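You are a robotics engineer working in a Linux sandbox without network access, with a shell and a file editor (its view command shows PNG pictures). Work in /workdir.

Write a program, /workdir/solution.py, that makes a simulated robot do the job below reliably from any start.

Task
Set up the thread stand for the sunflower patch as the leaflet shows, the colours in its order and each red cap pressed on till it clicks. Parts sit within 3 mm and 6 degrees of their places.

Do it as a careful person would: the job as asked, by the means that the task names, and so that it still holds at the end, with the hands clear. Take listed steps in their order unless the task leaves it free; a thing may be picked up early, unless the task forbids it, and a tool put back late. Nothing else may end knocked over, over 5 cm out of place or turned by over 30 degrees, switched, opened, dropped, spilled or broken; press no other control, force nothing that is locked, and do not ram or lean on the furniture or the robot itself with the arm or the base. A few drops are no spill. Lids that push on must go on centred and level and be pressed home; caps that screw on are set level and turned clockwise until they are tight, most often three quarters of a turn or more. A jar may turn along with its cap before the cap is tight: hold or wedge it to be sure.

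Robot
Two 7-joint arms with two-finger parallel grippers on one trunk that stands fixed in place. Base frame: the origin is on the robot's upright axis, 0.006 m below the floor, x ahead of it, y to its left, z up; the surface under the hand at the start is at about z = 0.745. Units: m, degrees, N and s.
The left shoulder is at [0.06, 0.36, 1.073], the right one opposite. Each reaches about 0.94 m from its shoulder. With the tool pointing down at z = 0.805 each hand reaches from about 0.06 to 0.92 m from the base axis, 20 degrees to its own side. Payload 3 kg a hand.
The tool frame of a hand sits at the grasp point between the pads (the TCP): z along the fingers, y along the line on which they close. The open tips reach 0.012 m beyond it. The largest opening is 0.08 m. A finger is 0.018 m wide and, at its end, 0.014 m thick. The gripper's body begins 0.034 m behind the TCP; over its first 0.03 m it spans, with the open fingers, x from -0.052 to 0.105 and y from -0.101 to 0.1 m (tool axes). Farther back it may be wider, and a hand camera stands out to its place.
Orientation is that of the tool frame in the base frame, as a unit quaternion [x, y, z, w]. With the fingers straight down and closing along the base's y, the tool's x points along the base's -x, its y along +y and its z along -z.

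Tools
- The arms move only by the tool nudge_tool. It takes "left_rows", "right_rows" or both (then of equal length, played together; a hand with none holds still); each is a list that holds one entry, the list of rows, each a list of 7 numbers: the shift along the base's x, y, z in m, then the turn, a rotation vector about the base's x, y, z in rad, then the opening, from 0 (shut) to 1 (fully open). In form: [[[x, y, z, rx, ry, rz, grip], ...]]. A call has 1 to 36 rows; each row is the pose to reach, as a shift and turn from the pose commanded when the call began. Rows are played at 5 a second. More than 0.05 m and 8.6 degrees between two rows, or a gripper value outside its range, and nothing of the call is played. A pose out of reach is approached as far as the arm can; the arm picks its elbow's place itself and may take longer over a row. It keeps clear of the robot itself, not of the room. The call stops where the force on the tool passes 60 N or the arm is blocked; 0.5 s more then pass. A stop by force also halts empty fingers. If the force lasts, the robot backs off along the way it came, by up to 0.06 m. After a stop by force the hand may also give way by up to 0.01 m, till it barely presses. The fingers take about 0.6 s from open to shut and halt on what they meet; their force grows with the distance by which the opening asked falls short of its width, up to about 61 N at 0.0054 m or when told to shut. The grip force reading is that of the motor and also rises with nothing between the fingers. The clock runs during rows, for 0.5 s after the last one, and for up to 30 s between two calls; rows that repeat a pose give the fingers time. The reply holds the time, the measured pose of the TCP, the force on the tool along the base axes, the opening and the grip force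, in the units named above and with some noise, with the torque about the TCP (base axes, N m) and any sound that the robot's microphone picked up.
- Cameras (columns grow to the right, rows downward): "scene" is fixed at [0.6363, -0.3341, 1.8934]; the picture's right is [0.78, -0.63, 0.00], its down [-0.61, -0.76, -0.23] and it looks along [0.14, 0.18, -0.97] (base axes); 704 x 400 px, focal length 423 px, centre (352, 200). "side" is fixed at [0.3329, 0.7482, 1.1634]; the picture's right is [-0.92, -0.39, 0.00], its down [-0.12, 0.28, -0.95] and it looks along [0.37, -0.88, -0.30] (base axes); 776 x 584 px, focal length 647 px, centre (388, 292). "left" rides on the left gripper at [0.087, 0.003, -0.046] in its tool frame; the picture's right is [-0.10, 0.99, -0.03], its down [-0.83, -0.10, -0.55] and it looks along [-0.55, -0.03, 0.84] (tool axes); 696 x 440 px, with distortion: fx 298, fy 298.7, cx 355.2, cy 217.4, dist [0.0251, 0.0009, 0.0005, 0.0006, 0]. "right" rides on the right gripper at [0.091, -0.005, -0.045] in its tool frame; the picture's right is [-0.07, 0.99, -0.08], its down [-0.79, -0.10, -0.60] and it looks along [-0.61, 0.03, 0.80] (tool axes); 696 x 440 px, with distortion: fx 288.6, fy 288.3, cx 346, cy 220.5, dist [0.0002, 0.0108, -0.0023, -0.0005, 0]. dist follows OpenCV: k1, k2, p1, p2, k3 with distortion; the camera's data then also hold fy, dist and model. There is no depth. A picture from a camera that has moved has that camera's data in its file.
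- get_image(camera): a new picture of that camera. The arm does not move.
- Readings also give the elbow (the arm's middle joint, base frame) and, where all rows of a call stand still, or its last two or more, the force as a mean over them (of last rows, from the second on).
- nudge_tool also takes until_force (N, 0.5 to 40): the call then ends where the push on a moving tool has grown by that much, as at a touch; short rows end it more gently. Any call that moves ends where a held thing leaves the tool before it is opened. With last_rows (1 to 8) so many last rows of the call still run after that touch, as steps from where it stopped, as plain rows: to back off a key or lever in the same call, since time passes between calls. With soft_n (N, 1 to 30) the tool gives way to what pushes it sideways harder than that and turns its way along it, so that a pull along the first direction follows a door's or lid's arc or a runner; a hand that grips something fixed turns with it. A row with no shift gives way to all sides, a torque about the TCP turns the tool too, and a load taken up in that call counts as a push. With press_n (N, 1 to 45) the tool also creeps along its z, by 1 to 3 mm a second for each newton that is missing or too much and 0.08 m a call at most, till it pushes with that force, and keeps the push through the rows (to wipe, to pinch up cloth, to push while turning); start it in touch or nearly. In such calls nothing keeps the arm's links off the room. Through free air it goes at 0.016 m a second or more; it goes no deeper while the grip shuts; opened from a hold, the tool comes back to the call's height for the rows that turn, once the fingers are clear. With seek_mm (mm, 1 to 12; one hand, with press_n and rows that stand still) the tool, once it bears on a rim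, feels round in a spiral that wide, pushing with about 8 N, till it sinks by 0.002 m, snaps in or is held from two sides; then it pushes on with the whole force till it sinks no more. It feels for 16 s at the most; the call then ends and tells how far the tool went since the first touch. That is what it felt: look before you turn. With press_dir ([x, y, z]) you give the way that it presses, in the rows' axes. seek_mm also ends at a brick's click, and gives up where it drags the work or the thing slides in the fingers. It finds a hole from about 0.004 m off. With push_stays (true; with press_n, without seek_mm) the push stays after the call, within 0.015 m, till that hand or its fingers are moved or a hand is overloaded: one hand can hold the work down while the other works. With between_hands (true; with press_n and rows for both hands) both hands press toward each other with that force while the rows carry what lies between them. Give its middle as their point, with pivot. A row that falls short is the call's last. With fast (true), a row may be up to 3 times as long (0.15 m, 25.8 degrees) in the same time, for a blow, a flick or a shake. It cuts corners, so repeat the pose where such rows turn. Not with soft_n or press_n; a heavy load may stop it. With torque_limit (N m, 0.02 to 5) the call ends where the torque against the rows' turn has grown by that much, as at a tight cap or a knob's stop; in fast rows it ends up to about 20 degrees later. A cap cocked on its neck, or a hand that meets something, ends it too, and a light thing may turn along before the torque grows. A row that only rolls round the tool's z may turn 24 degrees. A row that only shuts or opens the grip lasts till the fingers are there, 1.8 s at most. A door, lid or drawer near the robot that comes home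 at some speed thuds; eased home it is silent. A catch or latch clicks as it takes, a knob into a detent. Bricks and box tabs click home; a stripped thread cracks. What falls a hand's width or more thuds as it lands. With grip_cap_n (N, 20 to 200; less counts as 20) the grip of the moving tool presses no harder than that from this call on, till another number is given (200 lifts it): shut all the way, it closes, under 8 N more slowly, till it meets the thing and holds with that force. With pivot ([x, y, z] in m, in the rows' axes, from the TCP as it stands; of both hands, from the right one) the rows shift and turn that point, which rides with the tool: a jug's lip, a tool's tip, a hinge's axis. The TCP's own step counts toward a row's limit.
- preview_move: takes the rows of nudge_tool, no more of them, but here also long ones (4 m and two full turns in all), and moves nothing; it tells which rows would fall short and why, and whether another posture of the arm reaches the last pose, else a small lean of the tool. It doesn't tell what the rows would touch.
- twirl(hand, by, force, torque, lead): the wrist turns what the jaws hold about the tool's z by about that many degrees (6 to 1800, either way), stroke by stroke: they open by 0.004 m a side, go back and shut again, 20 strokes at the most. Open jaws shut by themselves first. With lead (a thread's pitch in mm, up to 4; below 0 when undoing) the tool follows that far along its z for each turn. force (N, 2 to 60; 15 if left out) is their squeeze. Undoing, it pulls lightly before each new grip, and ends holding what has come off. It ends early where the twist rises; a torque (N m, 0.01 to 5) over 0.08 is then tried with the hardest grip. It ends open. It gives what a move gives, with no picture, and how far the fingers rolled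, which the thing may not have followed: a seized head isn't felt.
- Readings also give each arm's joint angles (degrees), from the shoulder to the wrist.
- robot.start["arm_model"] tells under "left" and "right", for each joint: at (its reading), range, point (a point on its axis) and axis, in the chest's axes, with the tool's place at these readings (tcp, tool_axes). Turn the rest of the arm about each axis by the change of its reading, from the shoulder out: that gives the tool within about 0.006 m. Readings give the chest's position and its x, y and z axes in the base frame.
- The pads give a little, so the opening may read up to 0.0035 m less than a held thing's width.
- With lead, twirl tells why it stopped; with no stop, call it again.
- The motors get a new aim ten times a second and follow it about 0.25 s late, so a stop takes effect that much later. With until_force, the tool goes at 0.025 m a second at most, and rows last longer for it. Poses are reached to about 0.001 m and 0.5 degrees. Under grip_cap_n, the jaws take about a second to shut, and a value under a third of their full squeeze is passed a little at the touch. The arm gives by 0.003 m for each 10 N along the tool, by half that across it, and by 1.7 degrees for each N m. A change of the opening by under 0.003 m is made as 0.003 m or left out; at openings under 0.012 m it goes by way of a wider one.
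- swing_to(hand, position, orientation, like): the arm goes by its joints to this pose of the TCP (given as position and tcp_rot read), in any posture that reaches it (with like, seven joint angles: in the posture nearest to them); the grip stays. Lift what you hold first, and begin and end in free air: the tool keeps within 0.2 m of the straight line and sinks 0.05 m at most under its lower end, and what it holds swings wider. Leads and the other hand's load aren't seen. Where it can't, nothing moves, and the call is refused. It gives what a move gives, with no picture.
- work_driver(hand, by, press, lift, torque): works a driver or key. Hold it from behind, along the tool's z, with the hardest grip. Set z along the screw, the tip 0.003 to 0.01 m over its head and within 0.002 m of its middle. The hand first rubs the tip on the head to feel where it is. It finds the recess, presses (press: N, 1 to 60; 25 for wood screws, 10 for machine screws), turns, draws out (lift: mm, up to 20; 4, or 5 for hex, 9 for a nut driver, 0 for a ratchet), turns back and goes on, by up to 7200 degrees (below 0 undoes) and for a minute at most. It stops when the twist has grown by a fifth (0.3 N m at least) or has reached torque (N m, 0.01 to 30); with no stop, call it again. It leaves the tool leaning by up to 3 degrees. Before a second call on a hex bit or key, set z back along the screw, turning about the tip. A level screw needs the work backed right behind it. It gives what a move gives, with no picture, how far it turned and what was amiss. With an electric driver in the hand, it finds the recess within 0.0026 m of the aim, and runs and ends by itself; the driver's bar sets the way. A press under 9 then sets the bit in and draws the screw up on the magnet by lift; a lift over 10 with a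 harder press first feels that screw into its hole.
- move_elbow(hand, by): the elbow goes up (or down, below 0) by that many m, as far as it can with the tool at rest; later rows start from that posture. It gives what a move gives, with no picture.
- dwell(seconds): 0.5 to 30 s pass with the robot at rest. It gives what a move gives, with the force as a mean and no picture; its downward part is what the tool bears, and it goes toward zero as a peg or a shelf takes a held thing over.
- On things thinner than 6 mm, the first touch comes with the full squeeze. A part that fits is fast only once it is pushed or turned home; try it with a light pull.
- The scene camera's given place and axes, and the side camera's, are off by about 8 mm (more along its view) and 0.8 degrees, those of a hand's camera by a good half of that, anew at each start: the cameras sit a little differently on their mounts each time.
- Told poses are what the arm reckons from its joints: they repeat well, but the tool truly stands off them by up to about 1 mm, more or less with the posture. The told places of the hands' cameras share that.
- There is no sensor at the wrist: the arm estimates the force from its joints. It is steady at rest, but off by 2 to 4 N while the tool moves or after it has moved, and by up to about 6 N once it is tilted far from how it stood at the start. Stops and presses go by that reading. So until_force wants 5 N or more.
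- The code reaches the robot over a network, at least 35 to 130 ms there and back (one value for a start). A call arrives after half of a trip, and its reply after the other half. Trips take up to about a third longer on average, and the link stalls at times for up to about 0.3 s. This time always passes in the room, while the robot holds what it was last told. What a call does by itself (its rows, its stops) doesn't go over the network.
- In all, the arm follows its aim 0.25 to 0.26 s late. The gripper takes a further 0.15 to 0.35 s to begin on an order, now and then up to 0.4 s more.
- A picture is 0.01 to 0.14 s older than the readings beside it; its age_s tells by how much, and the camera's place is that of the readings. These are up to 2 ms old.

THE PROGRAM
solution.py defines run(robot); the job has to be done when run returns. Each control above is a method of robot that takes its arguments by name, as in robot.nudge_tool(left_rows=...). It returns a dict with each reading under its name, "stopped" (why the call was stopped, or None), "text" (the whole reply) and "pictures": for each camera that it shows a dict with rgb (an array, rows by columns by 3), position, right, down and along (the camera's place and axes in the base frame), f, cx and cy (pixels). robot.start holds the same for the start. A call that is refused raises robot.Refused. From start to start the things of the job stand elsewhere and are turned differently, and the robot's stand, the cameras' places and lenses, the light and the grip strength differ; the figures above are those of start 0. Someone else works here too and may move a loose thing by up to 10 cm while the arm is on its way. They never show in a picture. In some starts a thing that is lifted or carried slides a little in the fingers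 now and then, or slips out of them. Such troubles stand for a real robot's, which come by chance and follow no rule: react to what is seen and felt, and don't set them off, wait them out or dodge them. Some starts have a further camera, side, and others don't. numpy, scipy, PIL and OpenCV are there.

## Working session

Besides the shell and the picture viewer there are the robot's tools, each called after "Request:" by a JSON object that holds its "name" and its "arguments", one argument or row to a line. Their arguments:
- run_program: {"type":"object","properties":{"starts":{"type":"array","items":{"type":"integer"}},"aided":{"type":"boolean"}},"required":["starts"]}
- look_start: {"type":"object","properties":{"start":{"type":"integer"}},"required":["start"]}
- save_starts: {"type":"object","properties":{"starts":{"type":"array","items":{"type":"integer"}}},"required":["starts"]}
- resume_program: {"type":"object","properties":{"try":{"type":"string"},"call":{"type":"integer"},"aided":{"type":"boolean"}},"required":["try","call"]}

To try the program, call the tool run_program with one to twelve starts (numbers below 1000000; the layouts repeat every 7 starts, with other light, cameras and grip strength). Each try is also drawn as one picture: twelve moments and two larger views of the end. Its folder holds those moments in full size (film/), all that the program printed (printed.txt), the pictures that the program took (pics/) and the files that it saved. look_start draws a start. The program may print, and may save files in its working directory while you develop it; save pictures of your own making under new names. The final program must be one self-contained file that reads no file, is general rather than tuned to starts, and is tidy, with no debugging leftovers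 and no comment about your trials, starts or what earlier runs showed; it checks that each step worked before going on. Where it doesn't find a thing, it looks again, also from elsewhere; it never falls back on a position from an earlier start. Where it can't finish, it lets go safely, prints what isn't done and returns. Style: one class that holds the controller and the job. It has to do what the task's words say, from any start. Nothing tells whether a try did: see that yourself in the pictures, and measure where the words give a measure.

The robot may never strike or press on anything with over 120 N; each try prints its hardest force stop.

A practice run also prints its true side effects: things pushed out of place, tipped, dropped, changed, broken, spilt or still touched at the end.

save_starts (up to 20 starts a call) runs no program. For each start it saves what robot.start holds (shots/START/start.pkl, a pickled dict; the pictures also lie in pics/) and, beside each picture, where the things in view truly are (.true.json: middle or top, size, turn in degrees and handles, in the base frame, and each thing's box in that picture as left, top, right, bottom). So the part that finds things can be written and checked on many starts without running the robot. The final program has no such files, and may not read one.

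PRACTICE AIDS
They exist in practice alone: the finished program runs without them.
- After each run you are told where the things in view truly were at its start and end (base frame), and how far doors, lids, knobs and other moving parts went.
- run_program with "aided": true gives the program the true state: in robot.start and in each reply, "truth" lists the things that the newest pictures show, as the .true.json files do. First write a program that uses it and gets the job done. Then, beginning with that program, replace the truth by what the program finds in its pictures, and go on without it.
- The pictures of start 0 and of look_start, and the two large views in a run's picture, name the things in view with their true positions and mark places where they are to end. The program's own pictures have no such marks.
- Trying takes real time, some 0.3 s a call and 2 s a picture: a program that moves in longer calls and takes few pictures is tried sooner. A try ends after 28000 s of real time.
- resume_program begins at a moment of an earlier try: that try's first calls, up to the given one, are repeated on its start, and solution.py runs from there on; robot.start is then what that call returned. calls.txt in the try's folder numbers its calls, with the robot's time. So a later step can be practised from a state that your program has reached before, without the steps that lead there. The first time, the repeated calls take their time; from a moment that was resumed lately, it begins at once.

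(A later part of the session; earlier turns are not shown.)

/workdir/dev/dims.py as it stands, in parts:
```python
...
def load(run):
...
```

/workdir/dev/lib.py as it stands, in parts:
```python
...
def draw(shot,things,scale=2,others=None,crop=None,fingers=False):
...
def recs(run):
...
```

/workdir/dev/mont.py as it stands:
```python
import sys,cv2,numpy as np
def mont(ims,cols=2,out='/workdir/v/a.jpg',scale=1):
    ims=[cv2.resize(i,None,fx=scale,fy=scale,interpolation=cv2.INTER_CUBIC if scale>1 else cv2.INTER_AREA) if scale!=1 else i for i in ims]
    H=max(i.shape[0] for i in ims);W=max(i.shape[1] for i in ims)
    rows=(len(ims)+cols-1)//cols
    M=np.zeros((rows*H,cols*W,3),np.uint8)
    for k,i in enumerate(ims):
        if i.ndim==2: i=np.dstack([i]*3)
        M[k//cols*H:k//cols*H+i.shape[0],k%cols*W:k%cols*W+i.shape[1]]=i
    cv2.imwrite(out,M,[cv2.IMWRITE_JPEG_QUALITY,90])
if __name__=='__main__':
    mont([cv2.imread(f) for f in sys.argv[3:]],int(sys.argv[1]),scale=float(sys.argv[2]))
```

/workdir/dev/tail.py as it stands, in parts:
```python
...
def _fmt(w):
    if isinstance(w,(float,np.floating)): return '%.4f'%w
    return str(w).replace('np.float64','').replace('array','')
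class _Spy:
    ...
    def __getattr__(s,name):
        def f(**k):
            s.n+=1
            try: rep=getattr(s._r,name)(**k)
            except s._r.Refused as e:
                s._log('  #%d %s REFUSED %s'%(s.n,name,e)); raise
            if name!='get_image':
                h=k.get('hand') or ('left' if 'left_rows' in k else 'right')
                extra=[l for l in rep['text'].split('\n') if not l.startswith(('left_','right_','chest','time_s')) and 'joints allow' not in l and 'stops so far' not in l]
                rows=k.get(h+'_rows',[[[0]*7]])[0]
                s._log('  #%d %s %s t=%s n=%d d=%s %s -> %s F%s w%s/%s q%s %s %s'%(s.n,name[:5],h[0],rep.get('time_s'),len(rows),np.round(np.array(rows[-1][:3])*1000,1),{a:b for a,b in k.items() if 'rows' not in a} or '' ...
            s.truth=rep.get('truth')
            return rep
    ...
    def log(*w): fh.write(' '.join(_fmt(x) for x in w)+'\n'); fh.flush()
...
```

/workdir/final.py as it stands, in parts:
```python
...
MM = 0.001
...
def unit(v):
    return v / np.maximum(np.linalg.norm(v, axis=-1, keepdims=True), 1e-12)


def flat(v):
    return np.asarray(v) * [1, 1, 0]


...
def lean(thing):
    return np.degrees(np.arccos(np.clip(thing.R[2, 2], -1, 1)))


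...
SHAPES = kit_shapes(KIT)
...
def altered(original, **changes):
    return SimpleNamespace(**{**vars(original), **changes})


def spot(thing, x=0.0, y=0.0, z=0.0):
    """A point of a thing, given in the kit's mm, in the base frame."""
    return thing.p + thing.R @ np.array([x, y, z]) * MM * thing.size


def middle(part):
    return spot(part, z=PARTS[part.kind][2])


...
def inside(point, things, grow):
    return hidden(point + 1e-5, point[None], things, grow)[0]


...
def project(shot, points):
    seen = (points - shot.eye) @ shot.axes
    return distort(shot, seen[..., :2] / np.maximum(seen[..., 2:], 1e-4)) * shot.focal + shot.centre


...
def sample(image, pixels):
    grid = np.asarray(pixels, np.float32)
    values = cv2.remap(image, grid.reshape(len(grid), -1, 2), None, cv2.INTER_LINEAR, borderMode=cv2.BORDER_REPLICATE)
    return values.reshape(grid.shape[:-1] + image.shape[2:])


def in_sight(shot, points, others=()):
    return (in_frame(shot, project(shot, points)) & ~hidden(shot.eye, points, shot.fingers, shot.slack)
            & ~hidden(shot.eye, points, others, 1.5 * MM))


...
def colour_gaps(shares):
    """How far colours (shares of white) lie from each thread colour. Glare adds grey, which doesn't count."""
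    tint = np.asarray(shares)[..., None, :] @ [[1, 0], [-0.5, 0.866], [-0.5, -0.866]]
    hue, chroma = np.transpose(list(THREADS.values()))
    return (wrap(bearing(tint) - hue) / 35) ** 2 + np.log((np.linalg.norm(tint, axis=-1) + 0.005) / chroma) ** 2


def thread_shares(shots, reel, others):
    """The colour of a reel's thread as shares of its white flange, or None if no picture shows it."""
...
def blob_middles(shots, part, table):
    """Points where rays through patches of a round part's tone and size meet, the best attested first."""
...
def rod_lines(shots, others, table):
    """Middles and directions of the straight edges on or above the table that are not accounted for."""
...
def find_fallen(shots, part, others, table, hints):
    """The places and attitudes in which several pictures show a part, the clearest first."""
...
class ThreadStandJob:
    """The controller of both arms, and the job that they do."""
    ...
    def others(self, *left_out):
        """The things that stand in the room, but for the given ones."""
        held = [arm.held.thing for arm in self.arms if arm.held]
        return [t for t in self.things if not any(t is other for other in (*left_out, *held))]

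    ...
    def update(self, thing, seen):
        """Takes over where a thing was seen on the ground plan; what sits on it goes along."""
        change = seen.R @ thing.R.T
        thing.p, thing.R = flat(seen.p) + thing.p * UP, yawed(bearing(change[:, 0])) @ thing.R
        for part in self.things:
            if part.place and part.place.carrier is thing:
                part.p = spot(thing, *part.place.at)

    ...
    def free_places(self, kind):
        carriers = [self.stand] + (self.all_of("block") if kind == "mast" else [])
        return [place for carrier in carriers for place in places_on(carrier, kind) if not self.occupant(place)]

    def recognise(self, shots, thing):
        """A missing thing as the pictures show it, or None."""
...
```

Request:
{"name": "run_program", "arguments": {
  "starts": [0,1,2,4,5],
  "aided": true
}}

```text
start 0: the program ran to its end; ended at 1093 s after 430 calls; force stops 0; side effects: stand cap was dropped, not set down; picture: runs/013_start0/film.png
truly, at the start (base frame, m): thread stand base middle [0.8, -0.06, 0.794], turned -123.0 degrees; reel seat middle [0.691, -0.264, 0.751], turned -146.0 degrees; brown embroidery reel middle [0.704, 0.26, 0.775], turned -133.0 degrees; reel seat middle [0.525, -0.393, 0.751], turned -112.0 degrees; yellow embroidery reel middle [0.897, 0.197, 0.775], turned -112.0 degrees; reel seat middle [0.585, -0.316, 0.751], turned -66.0 degrees; green embroidery reel middle [0.627, 0.025, 0.775], turned -105.0 degrees; reel seat middle [0.647, -0.368, 0.751], turned -87.0 degrees; blue embroidery reel middle [0.828, 0.132, 0.775], turned -98.0 degrees; guide mast middle [0.897, -0.375, 0.828], turned 45.0 degrees; guide mast middle [0.85, -0.408, 0.828], turned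 -57.0 degrees; thread guide bar middle [0.606, -0.115, 0.752], turned -125.0 degrees; reel cap middle [0.797, -0.26, 0.752], turned -107.0 degrees; reel cap middle [0.773, -0.302, 0.752], turned -133.0 degrees; reel cap middle [0.733, -0.396, 0.752], turned -104.0 degrees; reel cap middle [0.729, -0.488, 0.752], turned -87.0 degrees
truly, at the end (base frame, m): thread stand base middle [0.8, -0.06, 0.794], turned -123.0 degrees; reel seat middle [0.748, -0.144, 0.768], turned -136.0 degrees; brown embroidery reel middle [0.83, 0.024, 0.803], turned -170.0 degrees; reel seat middle [0.525, -0.393, 0.751], turned -112.0 degrees; yellow embroidery reel middle [0.897, 0.197, 0.775], turned -112.0 degrees; reel seat middle [0.829, 0.024, 0.768], turned -29.0 degrees; green embroidery reel middle [0.627, 0.025, 0.775], turned -105.0 degrees; reel seat middle [0.647, -0.368, 0.751], turned -87.0 degrees; blue embroidery reel middle [0.828, 0.132, 0.775], turned -98.0 degrees; guide mast middle [1.055, -0.131, 0.751], turned -14.0 degrees; guide mast middle [0.876, -0.006, 0.837], turned -22.0 degrees; thread guide bar middle [0.828, -0.082, 0.89], turned -123.0 degrees; reel cap middle [0.82, -0.17, 0.752], turned -68.0 degrees; reel cap middle [0.829, 0.024, 0.839], turned -103.0 degrees; reel cap middle [0.733, -0.396, 0.752], turned -104.0 degrees; reel cap middle [0.729, -0.488, 0.752], turned -87.0 degrees

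start 1: the program ran to its end; ended at 512 s after 205 calls; force stops 0; side effects: stand guide was dropped, not set down; picture: runs/013_start1/film.png
truly, at the start (base frame, m): thread stand base middle [0.768, 0.183, 0.78], turned -90.0 degrees; reel seat middle [0.584, 0.03, 0.736], turned -120.0 degrees; brown embroidery reel middle [0.716, 0.482, 0.761], turned -110.0 degrees; reel seat middle [0.626, -0.179, 0.736], turned -88.0 degrees; yellow embroidery reel middle [0.829, 0.418, 0.761], turned -65.0 degrees; reel seat middle [0.625, -0.058, 0.736], turned -65.0 degrees; green embroidery reel middle [0.594, 0.378, 0.761], turned -111.0 degrees; reel seat middle [0.72, -0.228, 0.736], turned -108.0 degrees; blue embroidery reel middle [0.717, 0.367, 0.761], turned -78.0 degrees; guide mast middle [0.856, -0.101, 0.814], turned 22.0 degrees; guide mast middle [0.876, -0.156, 0.814], turned 102.0 degrees; thread guide bar middle [0.59, 0.205, 0.737], turned -85.0 degrees; reel cap middle [0.737, -0.048, 0.737], turned -125.0 degrees; reel cap middle [0.742, 0.005, 0.737], turned -75.0 degrees; reel cap middle [0.796, -0.058, 0.737], turned -36.0 degrees; reel cap middle [0.785, -0.192, 0.737], turned -71.0 degrees
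truly, at the end (base frame, m): thread stand base middle [0.768, 0.183, 0.78], turned -90.0 degrees; reel seat middle [0.746, 0.269, 0.754], turned -165.0 degrees; brown embroidery reel middle [0.81, 0.381, 0.749], turned 82.0 degrees; reel seat middle [0.626, -0.179, 0.736], turned -88.0 degrees; yellow embroidery reel middle [0.828, 0.423, 0.761], turned -63.0 degrees; reel seat middle [0.625, -0.058, 0.736], turned -65.0 degrees; green embroidery reel middle [0.594, 0.378, 0.761], turned -111.0 degrees; reel seat middle [0.72, -0.228, 0.736], turned -108.0 degrees; blue embroidery reel middle [0.717, 0.367, 0.761], turned -78.0 degrees; guide mast middle [0.786, 0.071, 0.754], turned 1.0 degrees; guide mast middle [0.802, 0.272, 0.824], turned 142.0 degrees; thread guide bar middle [0.685, 0.211, 0.737], turned -87.0 degrees; reel cap middle [0.746, 0.27, 0.826], turned -103.0 degrees; reel cap middle [0.739, 0.171, 0.755], turned -54.0 degrees; reel cap middle [0.796, -0.058, 0.737], turned -36.0 degrees; reel cap middle [0.785, -0.192, 0.737], turned -71.0 degrees

start 2: the program ran to its end; ended at 1054 s after 413 calls; force stops 0; side effects: none; picture: runs/013_start2/film.png
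truly, at the start (base frame, m): thread stand base middle [0.782, -0.091, 0.787], turned -131.0 degrees; reel seat middle [0.56, -0.301, 0.743], turned -121.0 degrees; green embroidery reel middle [0.735, 0.117, 0.768], turned -63.0 degrees; reel seat middle [0.585, -0.384, 0.743], turned -112.0 degrees; brown embroidery reel middle [0.784, 0.249, 0.768], turned -90.0 degrees; reel seat middle [0.687, -0.334, 0.743], turned -87.0 degrees; blue embroidery reel middle [0.878, 0.091, 0.768], turned -92.0 degrees; reel seat middle [0.651, -0.442, 0.743], turned -101.0 degrees; yellow embroidery reel middle [0.924, 0.198, 0.768], turned -88.0 degrees; guide mast middle [0.848, -0.41, 0.822], turned 52.0 degrees; guide mast middle [0.848, -0.469, 0.822], turned 9.0 degrees; thread guide bar middle [0.624, -0.133, 0.744], turned -122.0 degrees; reel cap middle [0.839, -0.294, 0.744], turned -53.0 degrees; reel cap middle [0.76, -0.267, 0.744], turned -75.0 degrees; reel cap middle [0.634, -0.307, 0.744], turned -99.0 degrees; reel cap middle [0.715, -0.491, 0.744], turned -54.0 degrees
truly, at the end (base frame, m): thread stand base middle [0.782, -0.091, 0.787], turned -131.0 degrees; reel seat middle [0.825, -0.011, 0.761], turned 11.0 degrees; green embroidery reel middle [0.86, 0.064, 0.757], turned 44.0 degrees; reel seat middle [0.585, -0.384, 0.743], turned -112.0 degrees; brown embroidery reel middle [0.784, 0.249, 0.768], turned -90.0 degrees; reel seat middle [0.687, -0.334, 0.743], turned -87.0 degrees; blue embroidery reel middle [0.881, 0.093, 0.768], turned -94.0 degrees; reel seat middle [0.651, -0.442, 0.743], turned -101.0 degrees; yellow embroidery reel middle [0.924, 0.198, 0.768], turned -88.0 degrees; guide mast middle [0.895, -0.141, 0.743], turned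 -7.0 degrees; guide mast middle [0.867, -0.048, 0.832], turned 48.0 degrees; thread guide bar middle [0.806, -0.118, 0.887], turned -131.0 degrees; reel cap middle [0.824, -0.01, 0.834], turned -28.0 degrees; reel cap middle [0.928, -0.205, 0.744], turned 148.0 degrees; reel cap middle [0.634, -0.307, 0.744], turned -99.0 degrees; reel cap middle [0.715, -0.491, 0.744], turned -54.0 degrees

start 4: the program ran to its end; ended at 663 s after 241 calls; force stops 0; side effects: stand guide was dropped, not set down; picture: runs/013_start4/film.png
truly, at the start (base frame, m): thread stand base middle [0.77, -0.036, 0.797], turned -87.0 degrees; reel seat middle [0.686, -0.215, 0.754], turned -117.0 degrees; yellow embroidery reel middle [0.867, 0.213, 0.778], turned -89.0 degrees; reel seat middle [0.579, -0.349, 0.754], turned -86.0 degrees; blue embroidery reel middle [0.677, 0.099, 0.778], turned -111.0 degrees; reel seat middle [0.614, -0.284, 0.754], turned -82.0 degrees; brown embroidery reel middle [0.787, 0.227, 0.778], turned -147.0 degrees; reel seat middle [0.643, -0.431, 0.754], turned -117.0 degrees; green embroidery reel middle [0.676, 0.202, 0.778], turned -115.0 degrees; guide mast middle [0.925, -0.332, 0.832], turned -145.0 degrees; guide mast middle [0.897, -0.383, 0.832], turned 105.0 degrees; thread guide bar middle [0.62, -0.091, 0.754], turned -79.0 degrees; reel cap middle [0.812, -0.262, 0.754], turned -136.0 degrees; reel cap middle [0.74, -0.256, 0.754], turned -67.0 degrees; reel cap middle [0.802, -0.407, 0.754], turned -120.0 degrees; reel cap middle [0.801, -0.469, 0.754], turned -90.0 degrees
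truly, at the end (base frame, m): thread stand base middle [0.77, -0.036, 0.797], turned -87.0 degrees; reel seat middle [0.744, 0.05, 0.771], turned -140.0 degrees; yellow embroidery reel middle [0.722, 0.171, 0.767], turned -141.0 degrees; reel seat middle [0.579, -0.349, 0.754], turned -86.0 degrees; blue embroidery reel middle [0.677, 0.099, 0.778], turned -111.0 degrees; reel seat middle [0.614, -0.284, 0.754], turned -82.0 degrees; brown embroidery reel middle [0.787, 0.227, 0.778], turned -147.0 degrees; reel seat middle [0.643, -0.431, 0.754], turned -117.0 degrees; green embroidery reel middle [0.674, 0.203, 0.778], turned -115.0 degrees; guide mast middle [0.875, 0.012, 0.754], turned 147.0 degrees; guide mast middle [0.806, -0.038, 0.771], turned 7.0 degrees; thread guide bar middle [0.804, -0.034, 0.793], turned 92.0 degrees; reel cap middle [0.744, 0.05, 0.843], turned -116.0 degrees; reel cap middle [0.742, -0.1, 0.772], turned -61.0 degrees; reel cap middle [0.802, -0.407, 0.754], turned -120.0 degrees; reel cap middle [0.801, -0.469, 0.754], turned -90.0 degrees

start 5: the program ran to its end; ended at 481 s after 187 calls; force stops 0; side effects: stand guide was dropped, not set down; picture: runs/013_start5/film.png
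truly, at the start (base frame, m): thread stand base middle [0.775, -0.109, 0.779], turned -103.0 degrees; reel seat middle [0.558, -0.302, 0.737], turned -107.0 degrees; brown embroidery reel middle [0.7, 0.214, 0.761], turned -75.0 degrees; reel seat middle [0.551, -0.415, 0.737], turned -101.0 degrees; yellow embroidery reel middle [0.826, 0.227, 0.761], turned -105.0 degrees; reel seat middle [0.633, -0.295, 0.737], turned -86.0 degrees; green embroidery reel middle [0.608, 0.067, 0.761], turned -75.0 degrees; reel seat middle [0.651, -0.402, 0.737], turned -109.0 degrees; blue embroidery reel middle [0.771, 0.076, 0.761], turned -74.0 degrees; guide mast middle [0.835, -0.383, 0.812], turned -90.0 degrees; guide mast middle [0.815, -0.437, 0.812], turned 15.0 degrees; thread guide bar middle [0.591, -0.126, 0.738], turned -101.0 degrees; reel cap middle [0.718, -0.282, 0.738], turned -73.0 degrees; reel cap middle [0.717, -0.339, 0.738], turned -77.0 degrees; reel cap middle [0.724, -0.41, 0.738], turned -127.0 degrees; reel cap middle [0.724, -0.503, 0.738], turned -122.0 degrees
truly, at the end (base frame, m): thread stand base middle [0.775, -0.109, 0.779], turned -103.0 degrees; reel seat middle [0.558, -0.302, 0.737], turned -107.0 degrees; brown embroidery reel middle [0.774, -0.022, 0.788], turned 145.0 degrees; reel seat middle [0.551, -0.415, 0.737], turned -101.0 degrees; yellow embroidery reel middle [0.826, 0.227, 0.761], turned -105.0 degrees; reel seat middle [0.775, -0.022, 0.754], turned -156.0 degrees; green embroidery reel middle [0.608, 0.067, 0.761], turned -75.0 degrees; reel seat middle [0.651, -0.402, 0.737], turned -109.0 degrees; blue embroidery reel middle [0.774, 0.075, 0.761], turned -75.0 degrees; guide mast middle [0.842, -0.182, 0.737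], turned 0.0 degrees; guide mast middle [0.828, -0.033, 0.822], turned 52.0 degrees; thread guide bar middle [0.688, -0.127, 0.738], turned -100.0 degrees; reel cap middle [0.775, -0.022, 0.824], turned -174.0 degrees; reel cap middle [0.717, -0.339, 0.738], turned -77.0 degrees; reel cap middle [0.724, -0.41, 0.738], turned -127.0 degrees; reel cap middle [0.724, -0.503, 0.738], turned -122.0 degrees
```

```bash
cd /workdir; python3 dev/odd.py runs/013_*
```

```text
== 013_start0 #30 FORCED DROP [ 0.737 -0.174 0.902 -4.570 28.079 0.063] | #31 ['heard: thud'] | #33 LOST seat [ 0.779 -0.085 0.902 5.255 28.054 0.223] | #47 found again seat [ 0.779 -0.085 0.745] [ 1.120 -0.089 0.792] 54.514 | #67 FORCED DROP [ 0.727 0.221 0.951 9.547 28.019 -0.015] | #68 ['heard: thud'] | #70 LOST reel [ 0.771 0.142 0.951 -3.308 27.905 -0.004] | #79 found again reel [0.771 0.142 0.745] [0.747 0.189 0.745] 0.000 | #100 FORCED DROP [ 0.817 -0.204 0.901 -56.028 27.947 0.028] | #101 ['heard: thud'] | #103 LOST cap [ 0.834 -0.119 0.902 -30.695 28.169 0.170] | #110 found again cap [ 0.834 -0.119 0.745] [ 0.82 -0.168 0.745 ] 0.000 | #140 FORCED DROP [ 0.908 -0.210 0.973 -28.443 41.961 0.059 ] | #141 ['heard: thud'] | #143 LOST mast [ 0.900 -0.119 0.974 -12.768 42.005 -0.264] | #157 found again mast [ 0.900 -0.120 0.745] [ 1.102 -0.237 0.750] 90.000 | #173 RuntimeError: a mast could not be brought into its place | #173  | #180 FORCED DROP [ 0.691 -0.080 0.887 -123.705 -10.007 -0.052] | #181 ['heard: thud'] | #183 LOST bar [ 0.748 -0.057 0.958 -122.391 -9.962 -0.021] | #190 found again bar [ 0.748 -0.058 0.745] [ 0.653 -0.009 0.745] 0.000 | #192 meas reel d-1,4,-1 s0.65/0.5 | #197 meas stand d-3,-2,-0 s0.98/0.8 | #202 placed bar d0,-0,1 s0.13/0.9 | #203 stopped in row 14 (right hand): the arm was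 blocked; the commanded pos..commanded pose is now the measured one'] | #204 ['hardest press of base, trunk or arm so far: 50 N'] | #206 ['hardest press of base, trunk or arm so far: 50 N'] | #207 ['hardest press of base, trunk or arm so far: 50 N'] | #209 ['hardest press of base, trunk or arm so far: 50 N'] | #210 found again bar [ 0.829 -0.077 0.895] [ 0.828 -0.080 0.883] 9.050 | #211 ['hardest press of base, trunk or arm so far: 50 N'] | ... | #421 ['hardest press of base, trunk or arm so far: 50 N'] | #422 placed bar d0,0,2 s0.11/0.8 | #423 ['hardest press of base, trunk or arm so far: 50 N'] | #424 ['hardest press of base, trunk or arm so far: 50 N'] | #426 ['hardest press of base, trunk or arm so far: 50 N'] | #427 ['hardest press of base, trunk or arm so far: 50 N'] | #429 ['hardest press of base, trunk or arm so far: 50 N'] | #430 found again bar [ 0.829 -0.077 0.895] [ 0.828 -0.080 0.883] 9.101 | #430 RuntimeError: a bar could not be brought into its place | #430 
== 013_start1 #29 FORCED DROP [ 0.651 0.129 0.887 -4.910 27.953 -0.104] | #30 ['heard: thud'] | #32 LOST seat [ 0.705 0.210 0.887 -7.622 27.944 0.242] | #41 found again seat [0.705 0.210 0.730] [0.670 0.156 0.730] 0.000 | #61 FORCED DROP [ 0.737 0.391 0.937 27.417 27.999 0.132] | #62 ['heard: thud'] | #64 LOST reel [ 0.746 0.294 0.937 5.283 28.060 0.334] | #91 found again reel [0.746 0.294 0.730] [0.841 0.377 0.749] 90.000 | #91 RuntimeError: a reel could not be brought into its place | #91  | #97 FORCED DROP [ 0.746 0.127 0.887 26.812 28.099 -0.074] | #100 LOST cap [ 0.747 0.222 0.886 15.646 28.403 -0.045] | #109 found again cap [0.747 0.222 0.730] [0.738 0.171 0.762] 179.996 | #132 plan mast r c0.5 h-0 p35 STOP | #139 FORCED DROP [ 0.838 -0.035 0.949 3.369 34.976 -0.254] | #142 LOST mast [ 0.815 0.051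 0.949 7.911 35.010 -0.089] | #156 found again mast [0.814 0.051 0.730] [0.951 0.145 0.735] 90.000 | #156 plan mast r c0.4 h-10 p28 STOP | #188 RuntimeError: a mast could not be brought into its place | #188  | #195 FORCED DROP [ 0.663 0.209 0.867 92.636 19.952 -0.126] | #196 ['heard: thud'] | #198 LOST bar [ 0.721 0.211 0.947 90.399 19.870 -0.069] | #205 found again bar [0.721 0.211 0.730] [0.685 0.211 0.730] 0.000 | #205 RuntimeError: a bar could not be brought into its place | #205 
== 013_start2 #29 FORCED DROP [ 0.676 -0.174 0.893 -22.070 28.006 -0.039 ] | #32 LOST seat [ 0.742 -0.101 0.892 -17.188 28.095 0.031] | #46 found again seat [ 0.742 -0.101 0.736] [ 0.589 -0.242 0.736] 0.000 | #67 FORCED DROP [ 0.789 0.043 0.943 -16.647 27.929 0.025 ] | #68 ['heard: thud'] | #70 LOST reel [ 0.824 -0.010 0.944 -31.073 27.748 0.025] | #101 found again reel [ 0.823 -0.010 0.736] [0.881 0.042 0.755] 89.999 | #101 RuntimeError: a reel could not be brought into its place | #101  | #108 FORCED DROP [ 0.783 -0.199 0.892 -30.144 19.947 0.133] | #109 ['heard: thud'] | #111 LOST cap [ 0.807 -0.105 0.892 -10.565 20.226 0.252] | #124 found again cap [ 0.807 -0.105 0.736] [ 0.928 -0.204 0.749] 180.000 | #136 placed cap d1,0,4 s1.00/1.0 | #154 FORCED DROP [ 0.862 -0.241 0.958 -11.759 28.131 -0.006] | #157 LOST mast [ 0.866 -0.143 0.958 -1.334 28.018 -0.139] | #164 found again mast [ 0.866 -0.144 0.736] [ 0.884 -0.049 0.749] 90.000 | #179 RuntimeError: a mast could not be brought into its place | #179  | #186 FORCED DROP [ 0.666 -0.125 0.872 -127.746 0.192 -0.021] | #187 ['heard: thud'] | #189 LOST bar [ 0.712 -0.103 0.953 -131.226 0.208 -0.094] | #196 found again bar [ 0.728 -0.084 0.736] [ 0.659 -0.073 0.736] 0.000 | #196 plan bar r c3.3 h50 p30 | #209 placed bar d0,0,-2 s0.12/0.8 | #215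 found again bar [ 0.808 -0.114 0.891] [ 0.806 -0.116 0.88 ] 8.224 | #227 placed bar d-0,0,-1 s0.10/0.7 | #233 found again bar [ 0.809 -0.114 0.891] [ 0.806 -0.117 0.88 ] 8.232 | #245 placed bar d-1,0,-1 s0.11/0.7 | #251 found again bar [ 0.809 -0.114 0.891] [ 0.808 -0.117 0.877] 10.229 | #263 placed bar d-0,0,-1 s0.08/0.7 | #269 found again bar [ 0.809 -0.114 0.891] [ 0.806 -0.117 0.879] 8.391 | ... | #353 placed bar d-1,0,-2 s0.14/0.7 | #359 found again bar [ 0.809 -0.114 0.891] [ 0.807 -0.117 0.877] 10.239 | #371 placed bar d-0,0,-1 s0.10/0.7 | #377 found again bar [ 0.809 -0.114 0.891] [ 0.807 -0.117 0.879] 8.273 | #389 placed bar d-0,0,-1 s0.09/0.7 | #395 found again bar [ 0.809 -0.114 0.891] [ 0.807 -0.117 0.879] 8.321 | #407 placed bar d-0,0,-1 s0.09/0.7 | #413 found again bar [ 0.809 -0.114 0.891] [ 0.806 -0.117 0.879] 8.144 | #413 RuntimeError: a bar could not be brought into its place | #413 
== 013_start4 #30 FORCED DROP [ 0.701 -0.143 0.905 -16.980 27.893 0.004] | #31 ['heard: thud'] | #33 LOST seat [ 0.722 -0.047 0.905 -12.161 28.146 0.091] | #42 found again seat [ 0.722 -0.047 0.748] [ 0.690 -0.088 0.748] 0.000 | #64 FORCED DROP [ 0.803 0.123 0.954 10.994 19.855 -0.092] | #65 ['heard: thud'] | #67 LOST reel [ 0.744 0.050 0.955 -7.129 19.746 -0.156] | #90 found again reel [0.744 0.050 0.748] [0.740 0.147 0.767] 90.000 | #90 RuntimeError: a reel could not be brought into its place | #90  | #97 FORCED DROP [ 0.742 -0.137 0.905 5.049 28.113 -0.091] | #98 ['heard: thud'] | #100 LOST cap [ 0.743 -0.043 0.905 8.739 27.985 -0.049] | #108 found again cap [ 0.742 -0.043 0.748] [ 0.741 -0.099 0.765] 0.039 | #138 FORCED DROP [ 0.876 -0.151 1.015 -9.963 50.228 0.077 ] | #139 ['heard: thud'] | #141 LOST mast [ 0.845 -0.059 1.015 0.152 50.567 0.054] | #148 found again mast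 [ 0.845 -0.059 0.748] [ 0.945 -0.024 0.753] 90.000 | #163 RuntimeError: a mast could not be brought into its place | #163  | #170 FORCED DROP [ 0.558 -0.087 0.853 -149.445 29.928 -0.016] | #171 ['heard: thud'] | #173 LOST bar [ 0.565 -0.053 0.883 -180.945 29.796 0.014] | #181 found again bar [ 0.566 -0.053 0.748] [ 0.597 -0.175 0.757] 90.000 | #181 plan bar r c3.0 h-162 p15 | #187 meeting 3.977 [ 0.62 0. 0.948 -195. 45. -45. ] [ 0.573 0.005 0.969 24.023 -6.341 -37.553] | #205 placed bar d1,-0,3 s0.17/0.7 | #213 found again bar [ 0.803 -0.034 0.901] [ 0.806 -0.037 0.885] 10.703 | #224 ['heard: thud'] | #226 placed bar d-0,-0,0 s0.06/0.6 | #241 found again bar [ 0.804 -0.033 0.901] [ 0.822 -0.032 0.763] 89.678 | #241 RuntimeError: a bar could not be brought into its place | #241 
== 013_start5 #30 FORCED DROP [ 0.687 -0.190 0.888 -32.915 28.108 -0.125] | #31 ['heard: thud'] | #33 LOST seat [ 0.730 -0.106 0.888 -33.249 27.971 0.143] | #40 found again seat [ 0.730 -0.106 0.731] [ 0.646 -0.138 0.731] 0.000 | #61 FORCED DROP [ 0.745 0.107 0.937 4.518 34.937 0.031] | #62 ['heard: thud'] | #64 LOST reel [ 0.767 0.021 0.937 -13.811 34.811 0.115] | #72 found again reel [0.767 0.021 0.731] [0.734 0.061 0.731] 0.000 | #93 FORCED DROP [ 0.734 -0.211 0.888 2.213 27.985 0.021] | #94 ['heard: thud'] | #96 LOST cap [ 0.755 -0.116 0.887 -5.533 28.040 0.081] | #103 found again cap [ 0.754 -0.116 0.731] [ 0.737 -0.205 0.747] 0.044 | #130 FORCED DROP [ 0.839 -0.316 0.958 -38.754 27.974 0.166] | #131 ['heard: thud'] | #133 LOST mast [ 0.842 -0.224 0.958 -23.514 27.875 0.129] | #140 found again mast [ 0.842 -0.224 0.731] [ 0.835 -0.255 0.736] 90.000 | #155 placed mast d0,0,0 s0.56/0.8 | #159 meas mast d-4,1,0 s0.48/0.9 | #171 found again mast [ 0.835 -0.255 0.736] [ 0.972 -0.197 0.736] 90.000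 | #171 RuntimeError: a mast could not be brought into its place | #171  | #177 FORCED DROP [ 0.664 -0.127 0.862 -102.423 -0.01 0.099] | #178 ['heard: thud'] | #180 LOST bar [ 0.723 -0.128 0.940 -103.325 0.018 -0.161 ] | #187 found again bar [ 0.723 -0.128 0.731] [ 0.688 -0.127 0.731] 0.000 | #187 RuntimeError: a bar could not be brought into its place | #187 
```

```bash
cd /workdir && sed -i "s/ and 'stops so far' not in l/ and 'so far' not in l/" dev/tail.py && cat > dev/findset.py <<'E'
# collects the first search after each LOST of the runs
import sys,re,os; sys.path.insert(0,'dev')
from lib import *
S=pickle.load(open('dev/find.pkl','rb')) if os.path.exists('dev/find.pkl') else {}
for run in sys.argv[1:]:
    run=run.split('/')[-1]; R=recs(run); n=0
    for l in open(f'runs/{run}/log.txt'):
        if l.startswith('  #'): n=int(l.split()[0][1:])
        if 'LOST' in l:
            kind=l.split()[2]; G=[r for r in R if r.n>n][:3]; before=[r for r in R if r.n<n][-1]; r=G[-1]
            i=max((i for i,t in enumerate(r.things) if t.kind==kind),key=lambda i:np.linalg.norm(r.things[i].p-before.things[i].p))
            known=[middle(t) for j,t in enumerate(r.things) if t.kind==kind and j!=i]
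            TT=[t for x in [r for r in R if r.n>n][:12] for t in x.truth or [] if t['name'].endswith(kind) and min([np.linalg.norm(k-t['centre']) for k in known]+[1])>.015]
            for g in G: g.shot.rgb=g.shot.rgb.astype(np.float16)
            S[f'{run}:{n}:{kind}']=dict(shots=[g.shot for g in G],state=r.state,i=i,truth=TT[0] if TT else None,start=int(run.split('start')[1]))
pickle.dump(S,open('dev/find.pkl','wb')); print(len(S))
E
cat > dev/find.py <<'E'
import sys,re; sys.path.insert(0,'dev')
from lib import *
def cases(pat):
    for k,c in pickle.load(open('dev/find.pkl','rb')).items():
        if re.search(pat,k):
            job=ThreadStandJob.__new__(ThreadStandJob); vars(job).update(c['state'])
            for t in job.things: t.shape=SHAPES[t.kind]
            for s in c['shots']: s.rgb=s.rgb.astype(np.float32)
            yield k,job,c['shots'],job.things[c['i']],c['truth']
if __name__=='__main__':
    ims=[]
    for k,job,shots,t,T in cases(sys.argv[1]):
        out=[]; job.note=lambda *w:out.append(w); t0=time.time(); f=job.recognise(shots,t)
        c=np.array(T['centre']) if T else t.p
        print(k,'true',c,T and T['tilt'],'vis',sum(in_sight(s,c[None],job.others(t))[0] for s in shots),'->',f and 'err %.0f lean %.0f sup %.2f ev %.2f sc %.2f'%(np.linalg.norm(middle(f)-c)/MM,lean(f),f.support,f.evidence,getattr(f,'score',0)),'%.0fs'%(time.time()-t0),flush=True)
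        if len(sys.argv)>2: ims+=[draw(s,[f] if f else [],float(sys.argv[2]),job.others(t),crop=(c,170/float(sys.argv[2]))) for s in shots]
    if ims: mont([ims[3*j+i] for i in range(3) for j in range(len(ims)//3)],len(ims)//3)
E
export OMP_NUM_THREADS=1; python3 dev/findset.py runs/013_*; python3 dev/find.py 'seat|cap|bar' > /tmp/a & python3 dev/find.py 'reel' ; python3 dev/find.py 'start[1245].*mast' 1.3; wait; cat /tmp/a
```

```text
25
013_start0:70:reel true [0.747 0.189 0.775] 0 vis 3 -> err 1 lean 0 sup 0.87 ev 0.57 sc 0.72 0s
013_start1:64:reel true [0.81  0.381 0.749] 90 vis 3 -> err 279 lean 57 sup 0.50 ev 0.05 sc 0.19 5s
013_start2:70:reel true [0.86  0.064 0.757] 90 vis 3 -> err 270 lean 77 sup 0.60 ev 0.01 sc 0.09 4s
013_start4:67:reel true [0.722 0.171 0.767] 90 vis 3 -> err 364 lean 72 sup 0.90 ev 0.06 sc 0.28 6s
013_start5:64:reel true [0.735 0.061 0.761] 0 vis 3 -> err 1 lean 0 sup 0.90 ev 0.60 sc 0.68 0s
013_start1:142:mast true [0.786 0.071 0.754] 90 vis 3 -> err 151 lean 90 sup 0.75 ev 0.29 sc 0.52 5s
013_start2:157:mast true [ 0.895 -0.141  0.743] 90 vis 3 -> err 43 lean 90 sup 0.64 ev 0.26 sc 0.41 5s
013_start4:141:mast true [0.875 0.012 0.754] 90 vis 3 -> err 118 lean 90 sup 0.58 ev 0.20 sc 0.49 5s
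013_start5:133:mast true [ 0.842 -0.182  0.737] 90 vis 3 -> err 5 lean 90 sup 0.67 ev 0.35 sc 0.39 4s
013_start0:33:seat true [ 0.748 -0.144  0.768] 0 vis 2 -> err 364 lean 80 sup 0.52 ev 0.15 sc 0.29 3s
013_start0:103:cap true [ 0.82  -0.17   0.752] 0 vis 3 -> err 1 lean 0 sup 0.84 ev 0.51 sc 0.62 0s
013_start0:183:bar true [ 0.655 -0.011  0.752] 0 vis 3 -> err 2 lean 0 sup 0.97 ev 0.63 sc 0.49 0s
013_start1:32:seat true [0.67  0.156 0.736] 0 vis 3 -> err 1 lean 0 sup 0.96 ev 0.66 sc 0.51 0s
013_start1:100:cap true [0.739 0.171 0.755] 180 vis 3 -> err 1 lean 180 sup 0.81 ev 0.49 sc 0.59 2s
013_start1:198:bar true [0.685 0.211 0.737] 0 vis 3 -> err 1 lean 0 sup 0.98 ev 0.68 sc 0.50 0s
013_start2:32:seat true [ 0.589 -0.242  0.743] 180 vis 1 -> err 2 lean 0 sup 0.95 ev 0.19 sc 0.57 0s
013_start2:111:cap true [ 0.928 -0.205  0.744] 180 vis 3 -> err 1 lean 180 sup 0.96 ev 0.66 sc 0.62 0s
013_start2:189:bar true [ 0.659 -0.073  0.744] 180 vis 3 -> err 1 lean 0 sup 0.96 ev 0.60 sc 0.54 0s
013_start4:33:seat true [ 0.691 -0.089  0.754] 0 vis 3 -> err 1 lean 0 sup 0.83 ev 0.53 sc 0.48 0s
013_start4:100:cap true [ 0.742 -0.1    0.772] 0 vis 3 -> err 1 lean 0 sup 0.91 ev 0.45 sc 0.58 2s
013_start4:173:bar true [ 0.596 -0.17   0.757] 90 vis 3 -> err 1 lean 90 sup 0.85 ev 0.54 sc 0.45 7s
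013_start5:33:seat true [ 0.774 -0.023  0.853] 180 vis 3 -> err 208 lean 0 sup 0.93 ev 0.63 sc 0.58 0s
013_start5:96:cap true [ 0.738 -0.206  0.754] 0 vis 2 -> err 1 lean 15 sup 0.92 ev 0.36 sc 0.52 2s
013_start5:180:bar true [ 0.688 -0.127  0.738] 0 vis 3 -> err 0 lean 0 sup 0.97 ev 0.67 sc 0.46 0s
```

View /workdir/v/a.jpg

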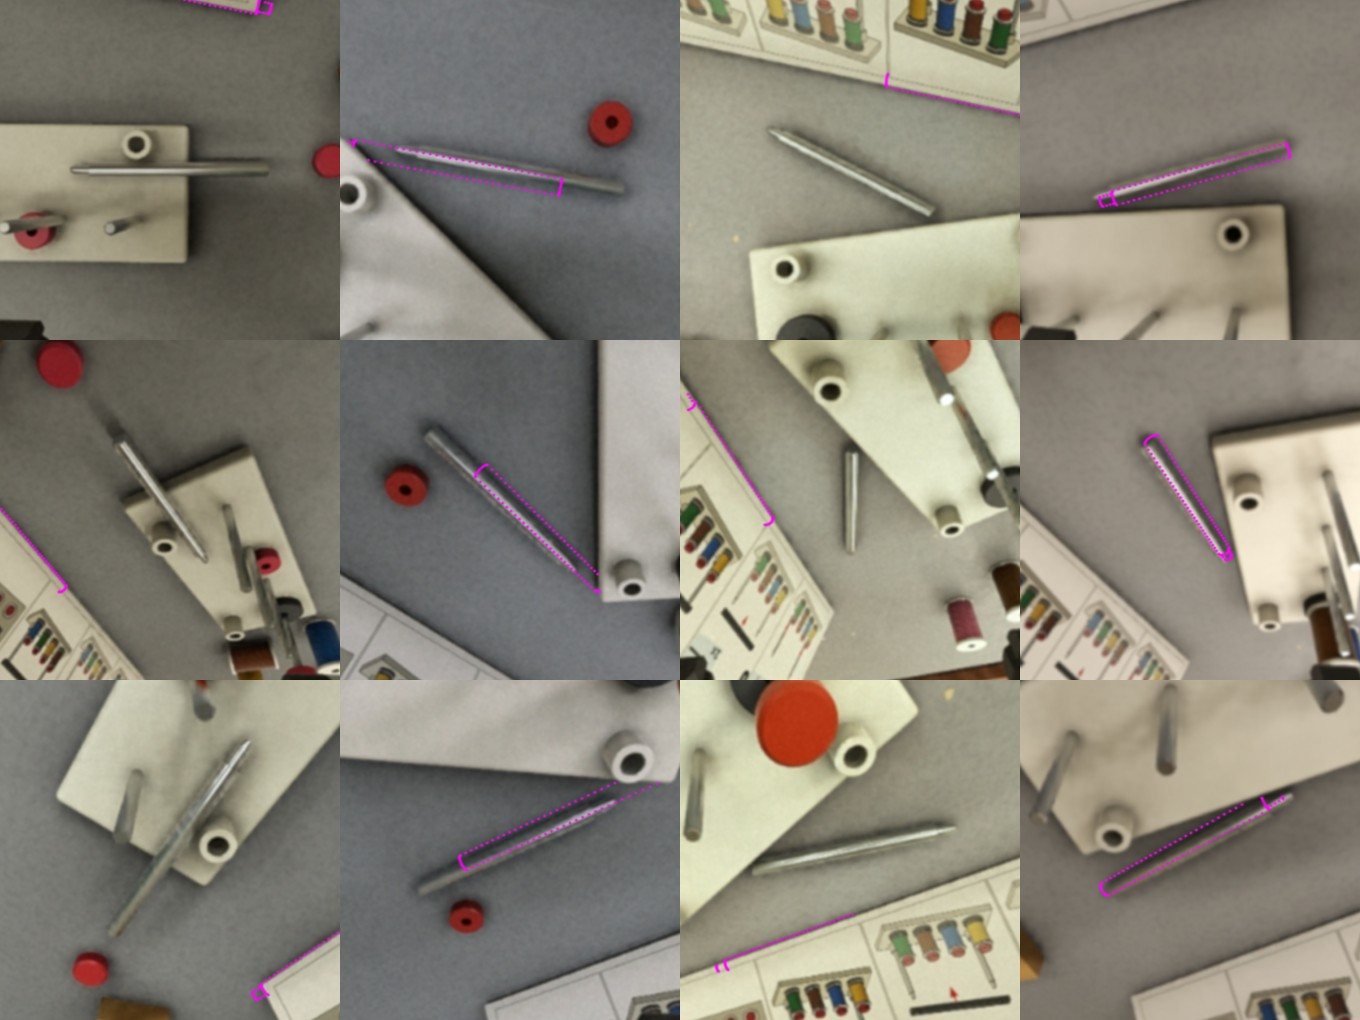

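```bash
cd /workdir && cat > /tmp/s.py <<'E'
import sys; sys.path.insert(0,'dev')
from find import *
ims=[]
for k,job,shots,t,T in cases('start[1245].*mast'):
    for s in shots:
        g=s.rgb.mean(2); bg=cv2.medianBlur(np.clip(g,0,255).astype(np.uint8),41).astype(np.float32)
        d=(g-bg)/(bg+20)
        grad=np.hypot(*np.gradient(d))
        m=np.minimum(grad/0.035,1)**2
        m=cv2.morphologyEx(cv2.GaussianBlur(m,(0,0),.7),cv2.MORPH_CLOSE,cv2.getStructuringElement(cv2.MORPH_ELLIPSE,(9,9)))
        ims.append(draw(altered(s,rgb=np.dstack([m*255,m*255,np.minimum(abs(d)/.12,1)*255])),[],1.3,crop=(T['centre'],130)))
mont([ims[3*j+i] for i in range(3) for j in range(len(ims)//3)],len(ims)//3)
E
python3 /tmp/s.py
```

```text
(no output)
```

View /workdir/v/a.jpg

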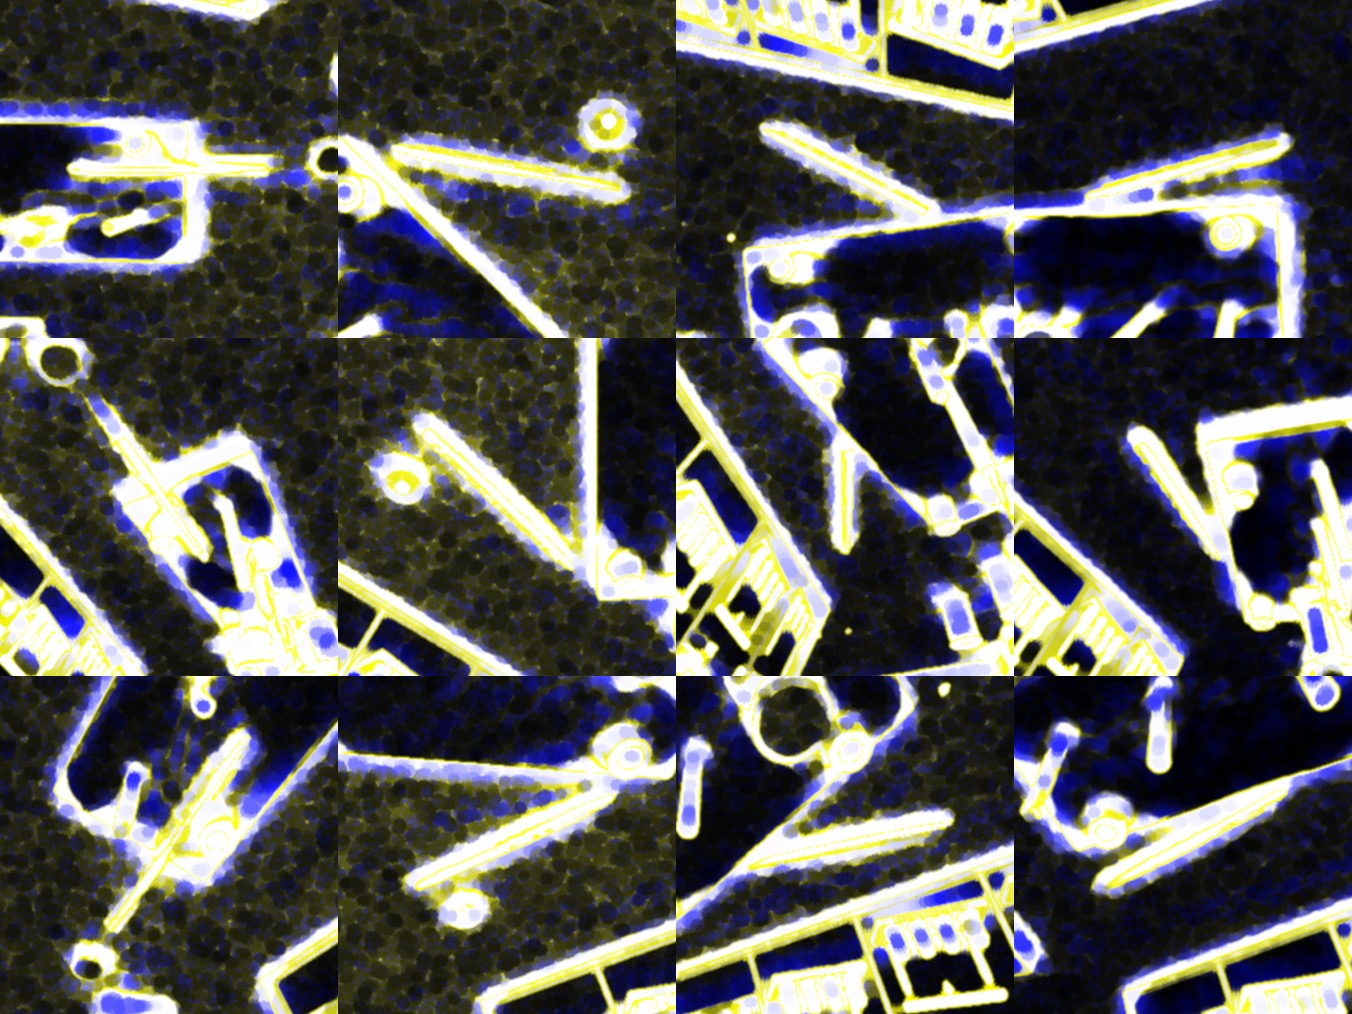

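```bash
cd /workdir && cat > /tmp/s.py <<'E'
import sys; sys.path.insert(0,'dev')
from find import *
ims=[]
for k,job,shots,t,T in cases('mast'):
    c=np.array(T['centre']); L=rod_lines(shots,job.others(t),job.table)
    near=[(i,p,a) for i,(p,a) in enumerate(L) if np.linalg.norm(np.cross(c-p,a))<.008 and abs(a[2])<.1]
    print(k,len(L),[i for i,_,_ in near])
    if not near: continue
    a=unit(flat(near[0][2]))
    for s in shots:
        u=unit(np.cross(a,s.eye-c)); P=c+np.arange(-100,100,.44)[None,:,None]*MM*a+np.arange(-25,25,.44)[:,None,None]*MM*u
        ims.append(np.clip(sample(s.rgb,project(s,P))*1.3,0,255)[:,:,::-1].astype(np.uint8)); ims[-1][-2:]=0
mont(ims,3)
E
python3 /tmp/s.py
```

```text
013_start0:143:mast 121 [16, 102, 103]
013_start1:142:mast 75 [30, 35]
013_start2:157:mast 61 [6, 31, 33]
013_start4:141:mast 114 [19, 22]
013_start5:133:mast 70 [8, 39, 67]
```

View /workdir/v/a.jpg

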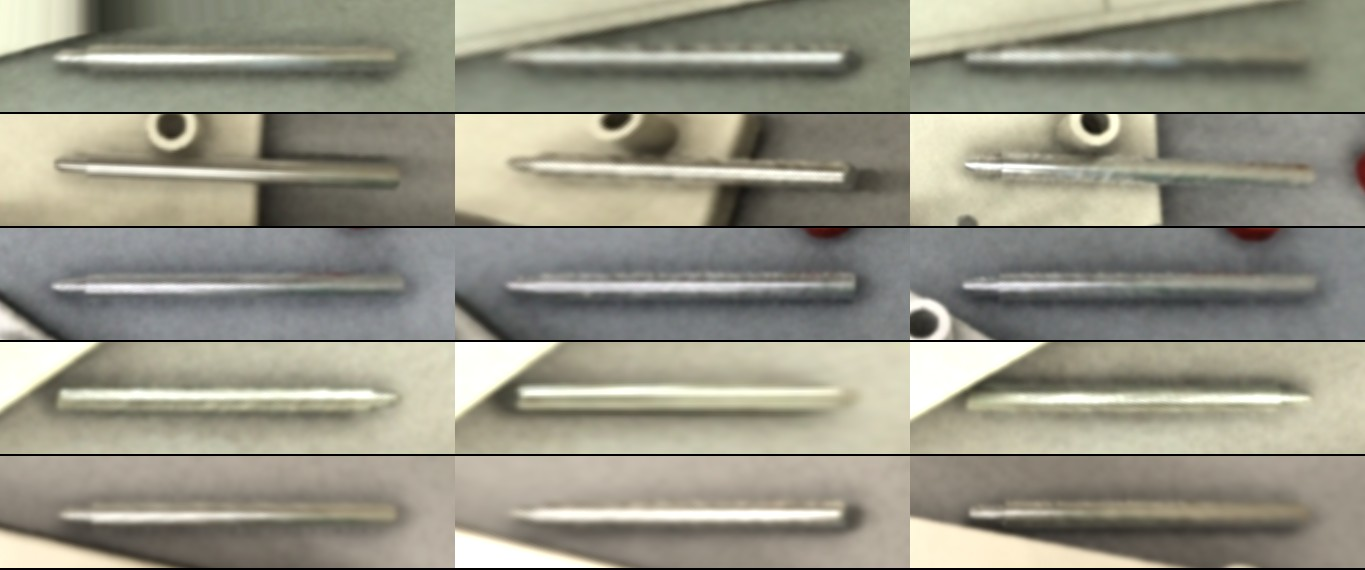

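```bash
cd /workdir && cat > /tmp/s.py <<'E'
import sys; sys.path.insert(0,'dev')
from find import *
ims=[]
for k,job,shots,t,T in cases('start[124].*reel|start0.*seat'):
    c=np.array(T['centre']); o=job.others(t)
    U=[p for p in blob_middles(shots,t,job.table) if not inside(p,o,2*MM)]
    print(k,len(U),[(i,round(np.linalg.norm(p-c)/MM)) for i,p in enumerate(U) if np.linalg.norm(p-c)<.03])
    hints = [altered(t, p=spot(place.carrier, *place.at), R=place.carrier.R) for place in job.free_places(t.kind)]
    F=find_fallen(shots,t,o,job.table,hints); print([(round(np.linalg.norm(middle(f)-c)/MM),round(f.evidence,2),round(f.support,2)) for f in F[:5]], t.colour and colour_gaps(thread_shares(shots,F[0],o)).round(1),t.colour)
    ims+=[draw(s,F[:1],1.5,o,crop=(c,100)) for s in shots]
mont([ims[3*j+i] for i in range(3) for j in range(len(ims)//3)],len(ims)//3)
E
python3 /tmp/s.py | sed 's/np.float64//g'
```

```text
013_start0:33:seat 60 [(25, 4), (47, 19)]
[(364, (0.15), (0.52)), (357, (0.1), (0.45)), (360, (0.06), (0.39)), (373, (0.06), (0.4)), (190, (0.03), (0.35))] None None
013_start1:64:reel 112 [(12, 6), (14, 26), (33, 23), (88, 14), (89, 21)]
[(271, (0.08), (0.48)), (273, (0.06), (0.5)), (282, (0.05), (0.49)), (288, (0.07), (0.44)), (272, (0.05), (0.44))] [21.9  7.   1.6  0.   2.1 10.1] brown
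013_start2:70:reel 56 [(13, 29), (25, 6), (37, 21)]Traceback (most recent call last):
  File "/tmp/s.py", line 9, in <module>
    F=find_fallen(shots,t,o,job.table,hints); print([(round(np.linalg.norm(middle(f)-c)/MM),round(f.evidence,2),round(f.support,2)) for f in F[:5]], t.colour and colour_gaps(thread_shares(shots,F[0],o)).round(1),t.colour)
                                                                                                                                                                  ~~~~~~~~~~~^^^^^^^^^^^^^^^^^^^^^^^^^^^^^
  File "/workdir/final.py", line 606, in colour_gaps
    tint = np.asarray(shares)[..., None, :] @ [[1, 0], [-0.5, 0.866], [-0.5, -0.866]]
           ~~~~~~~~~~~~~~~~~~^^^^^^^^^^^^^^
IndexError: too many indices for array: array is 0-dimensional, but 1 were indexed
```

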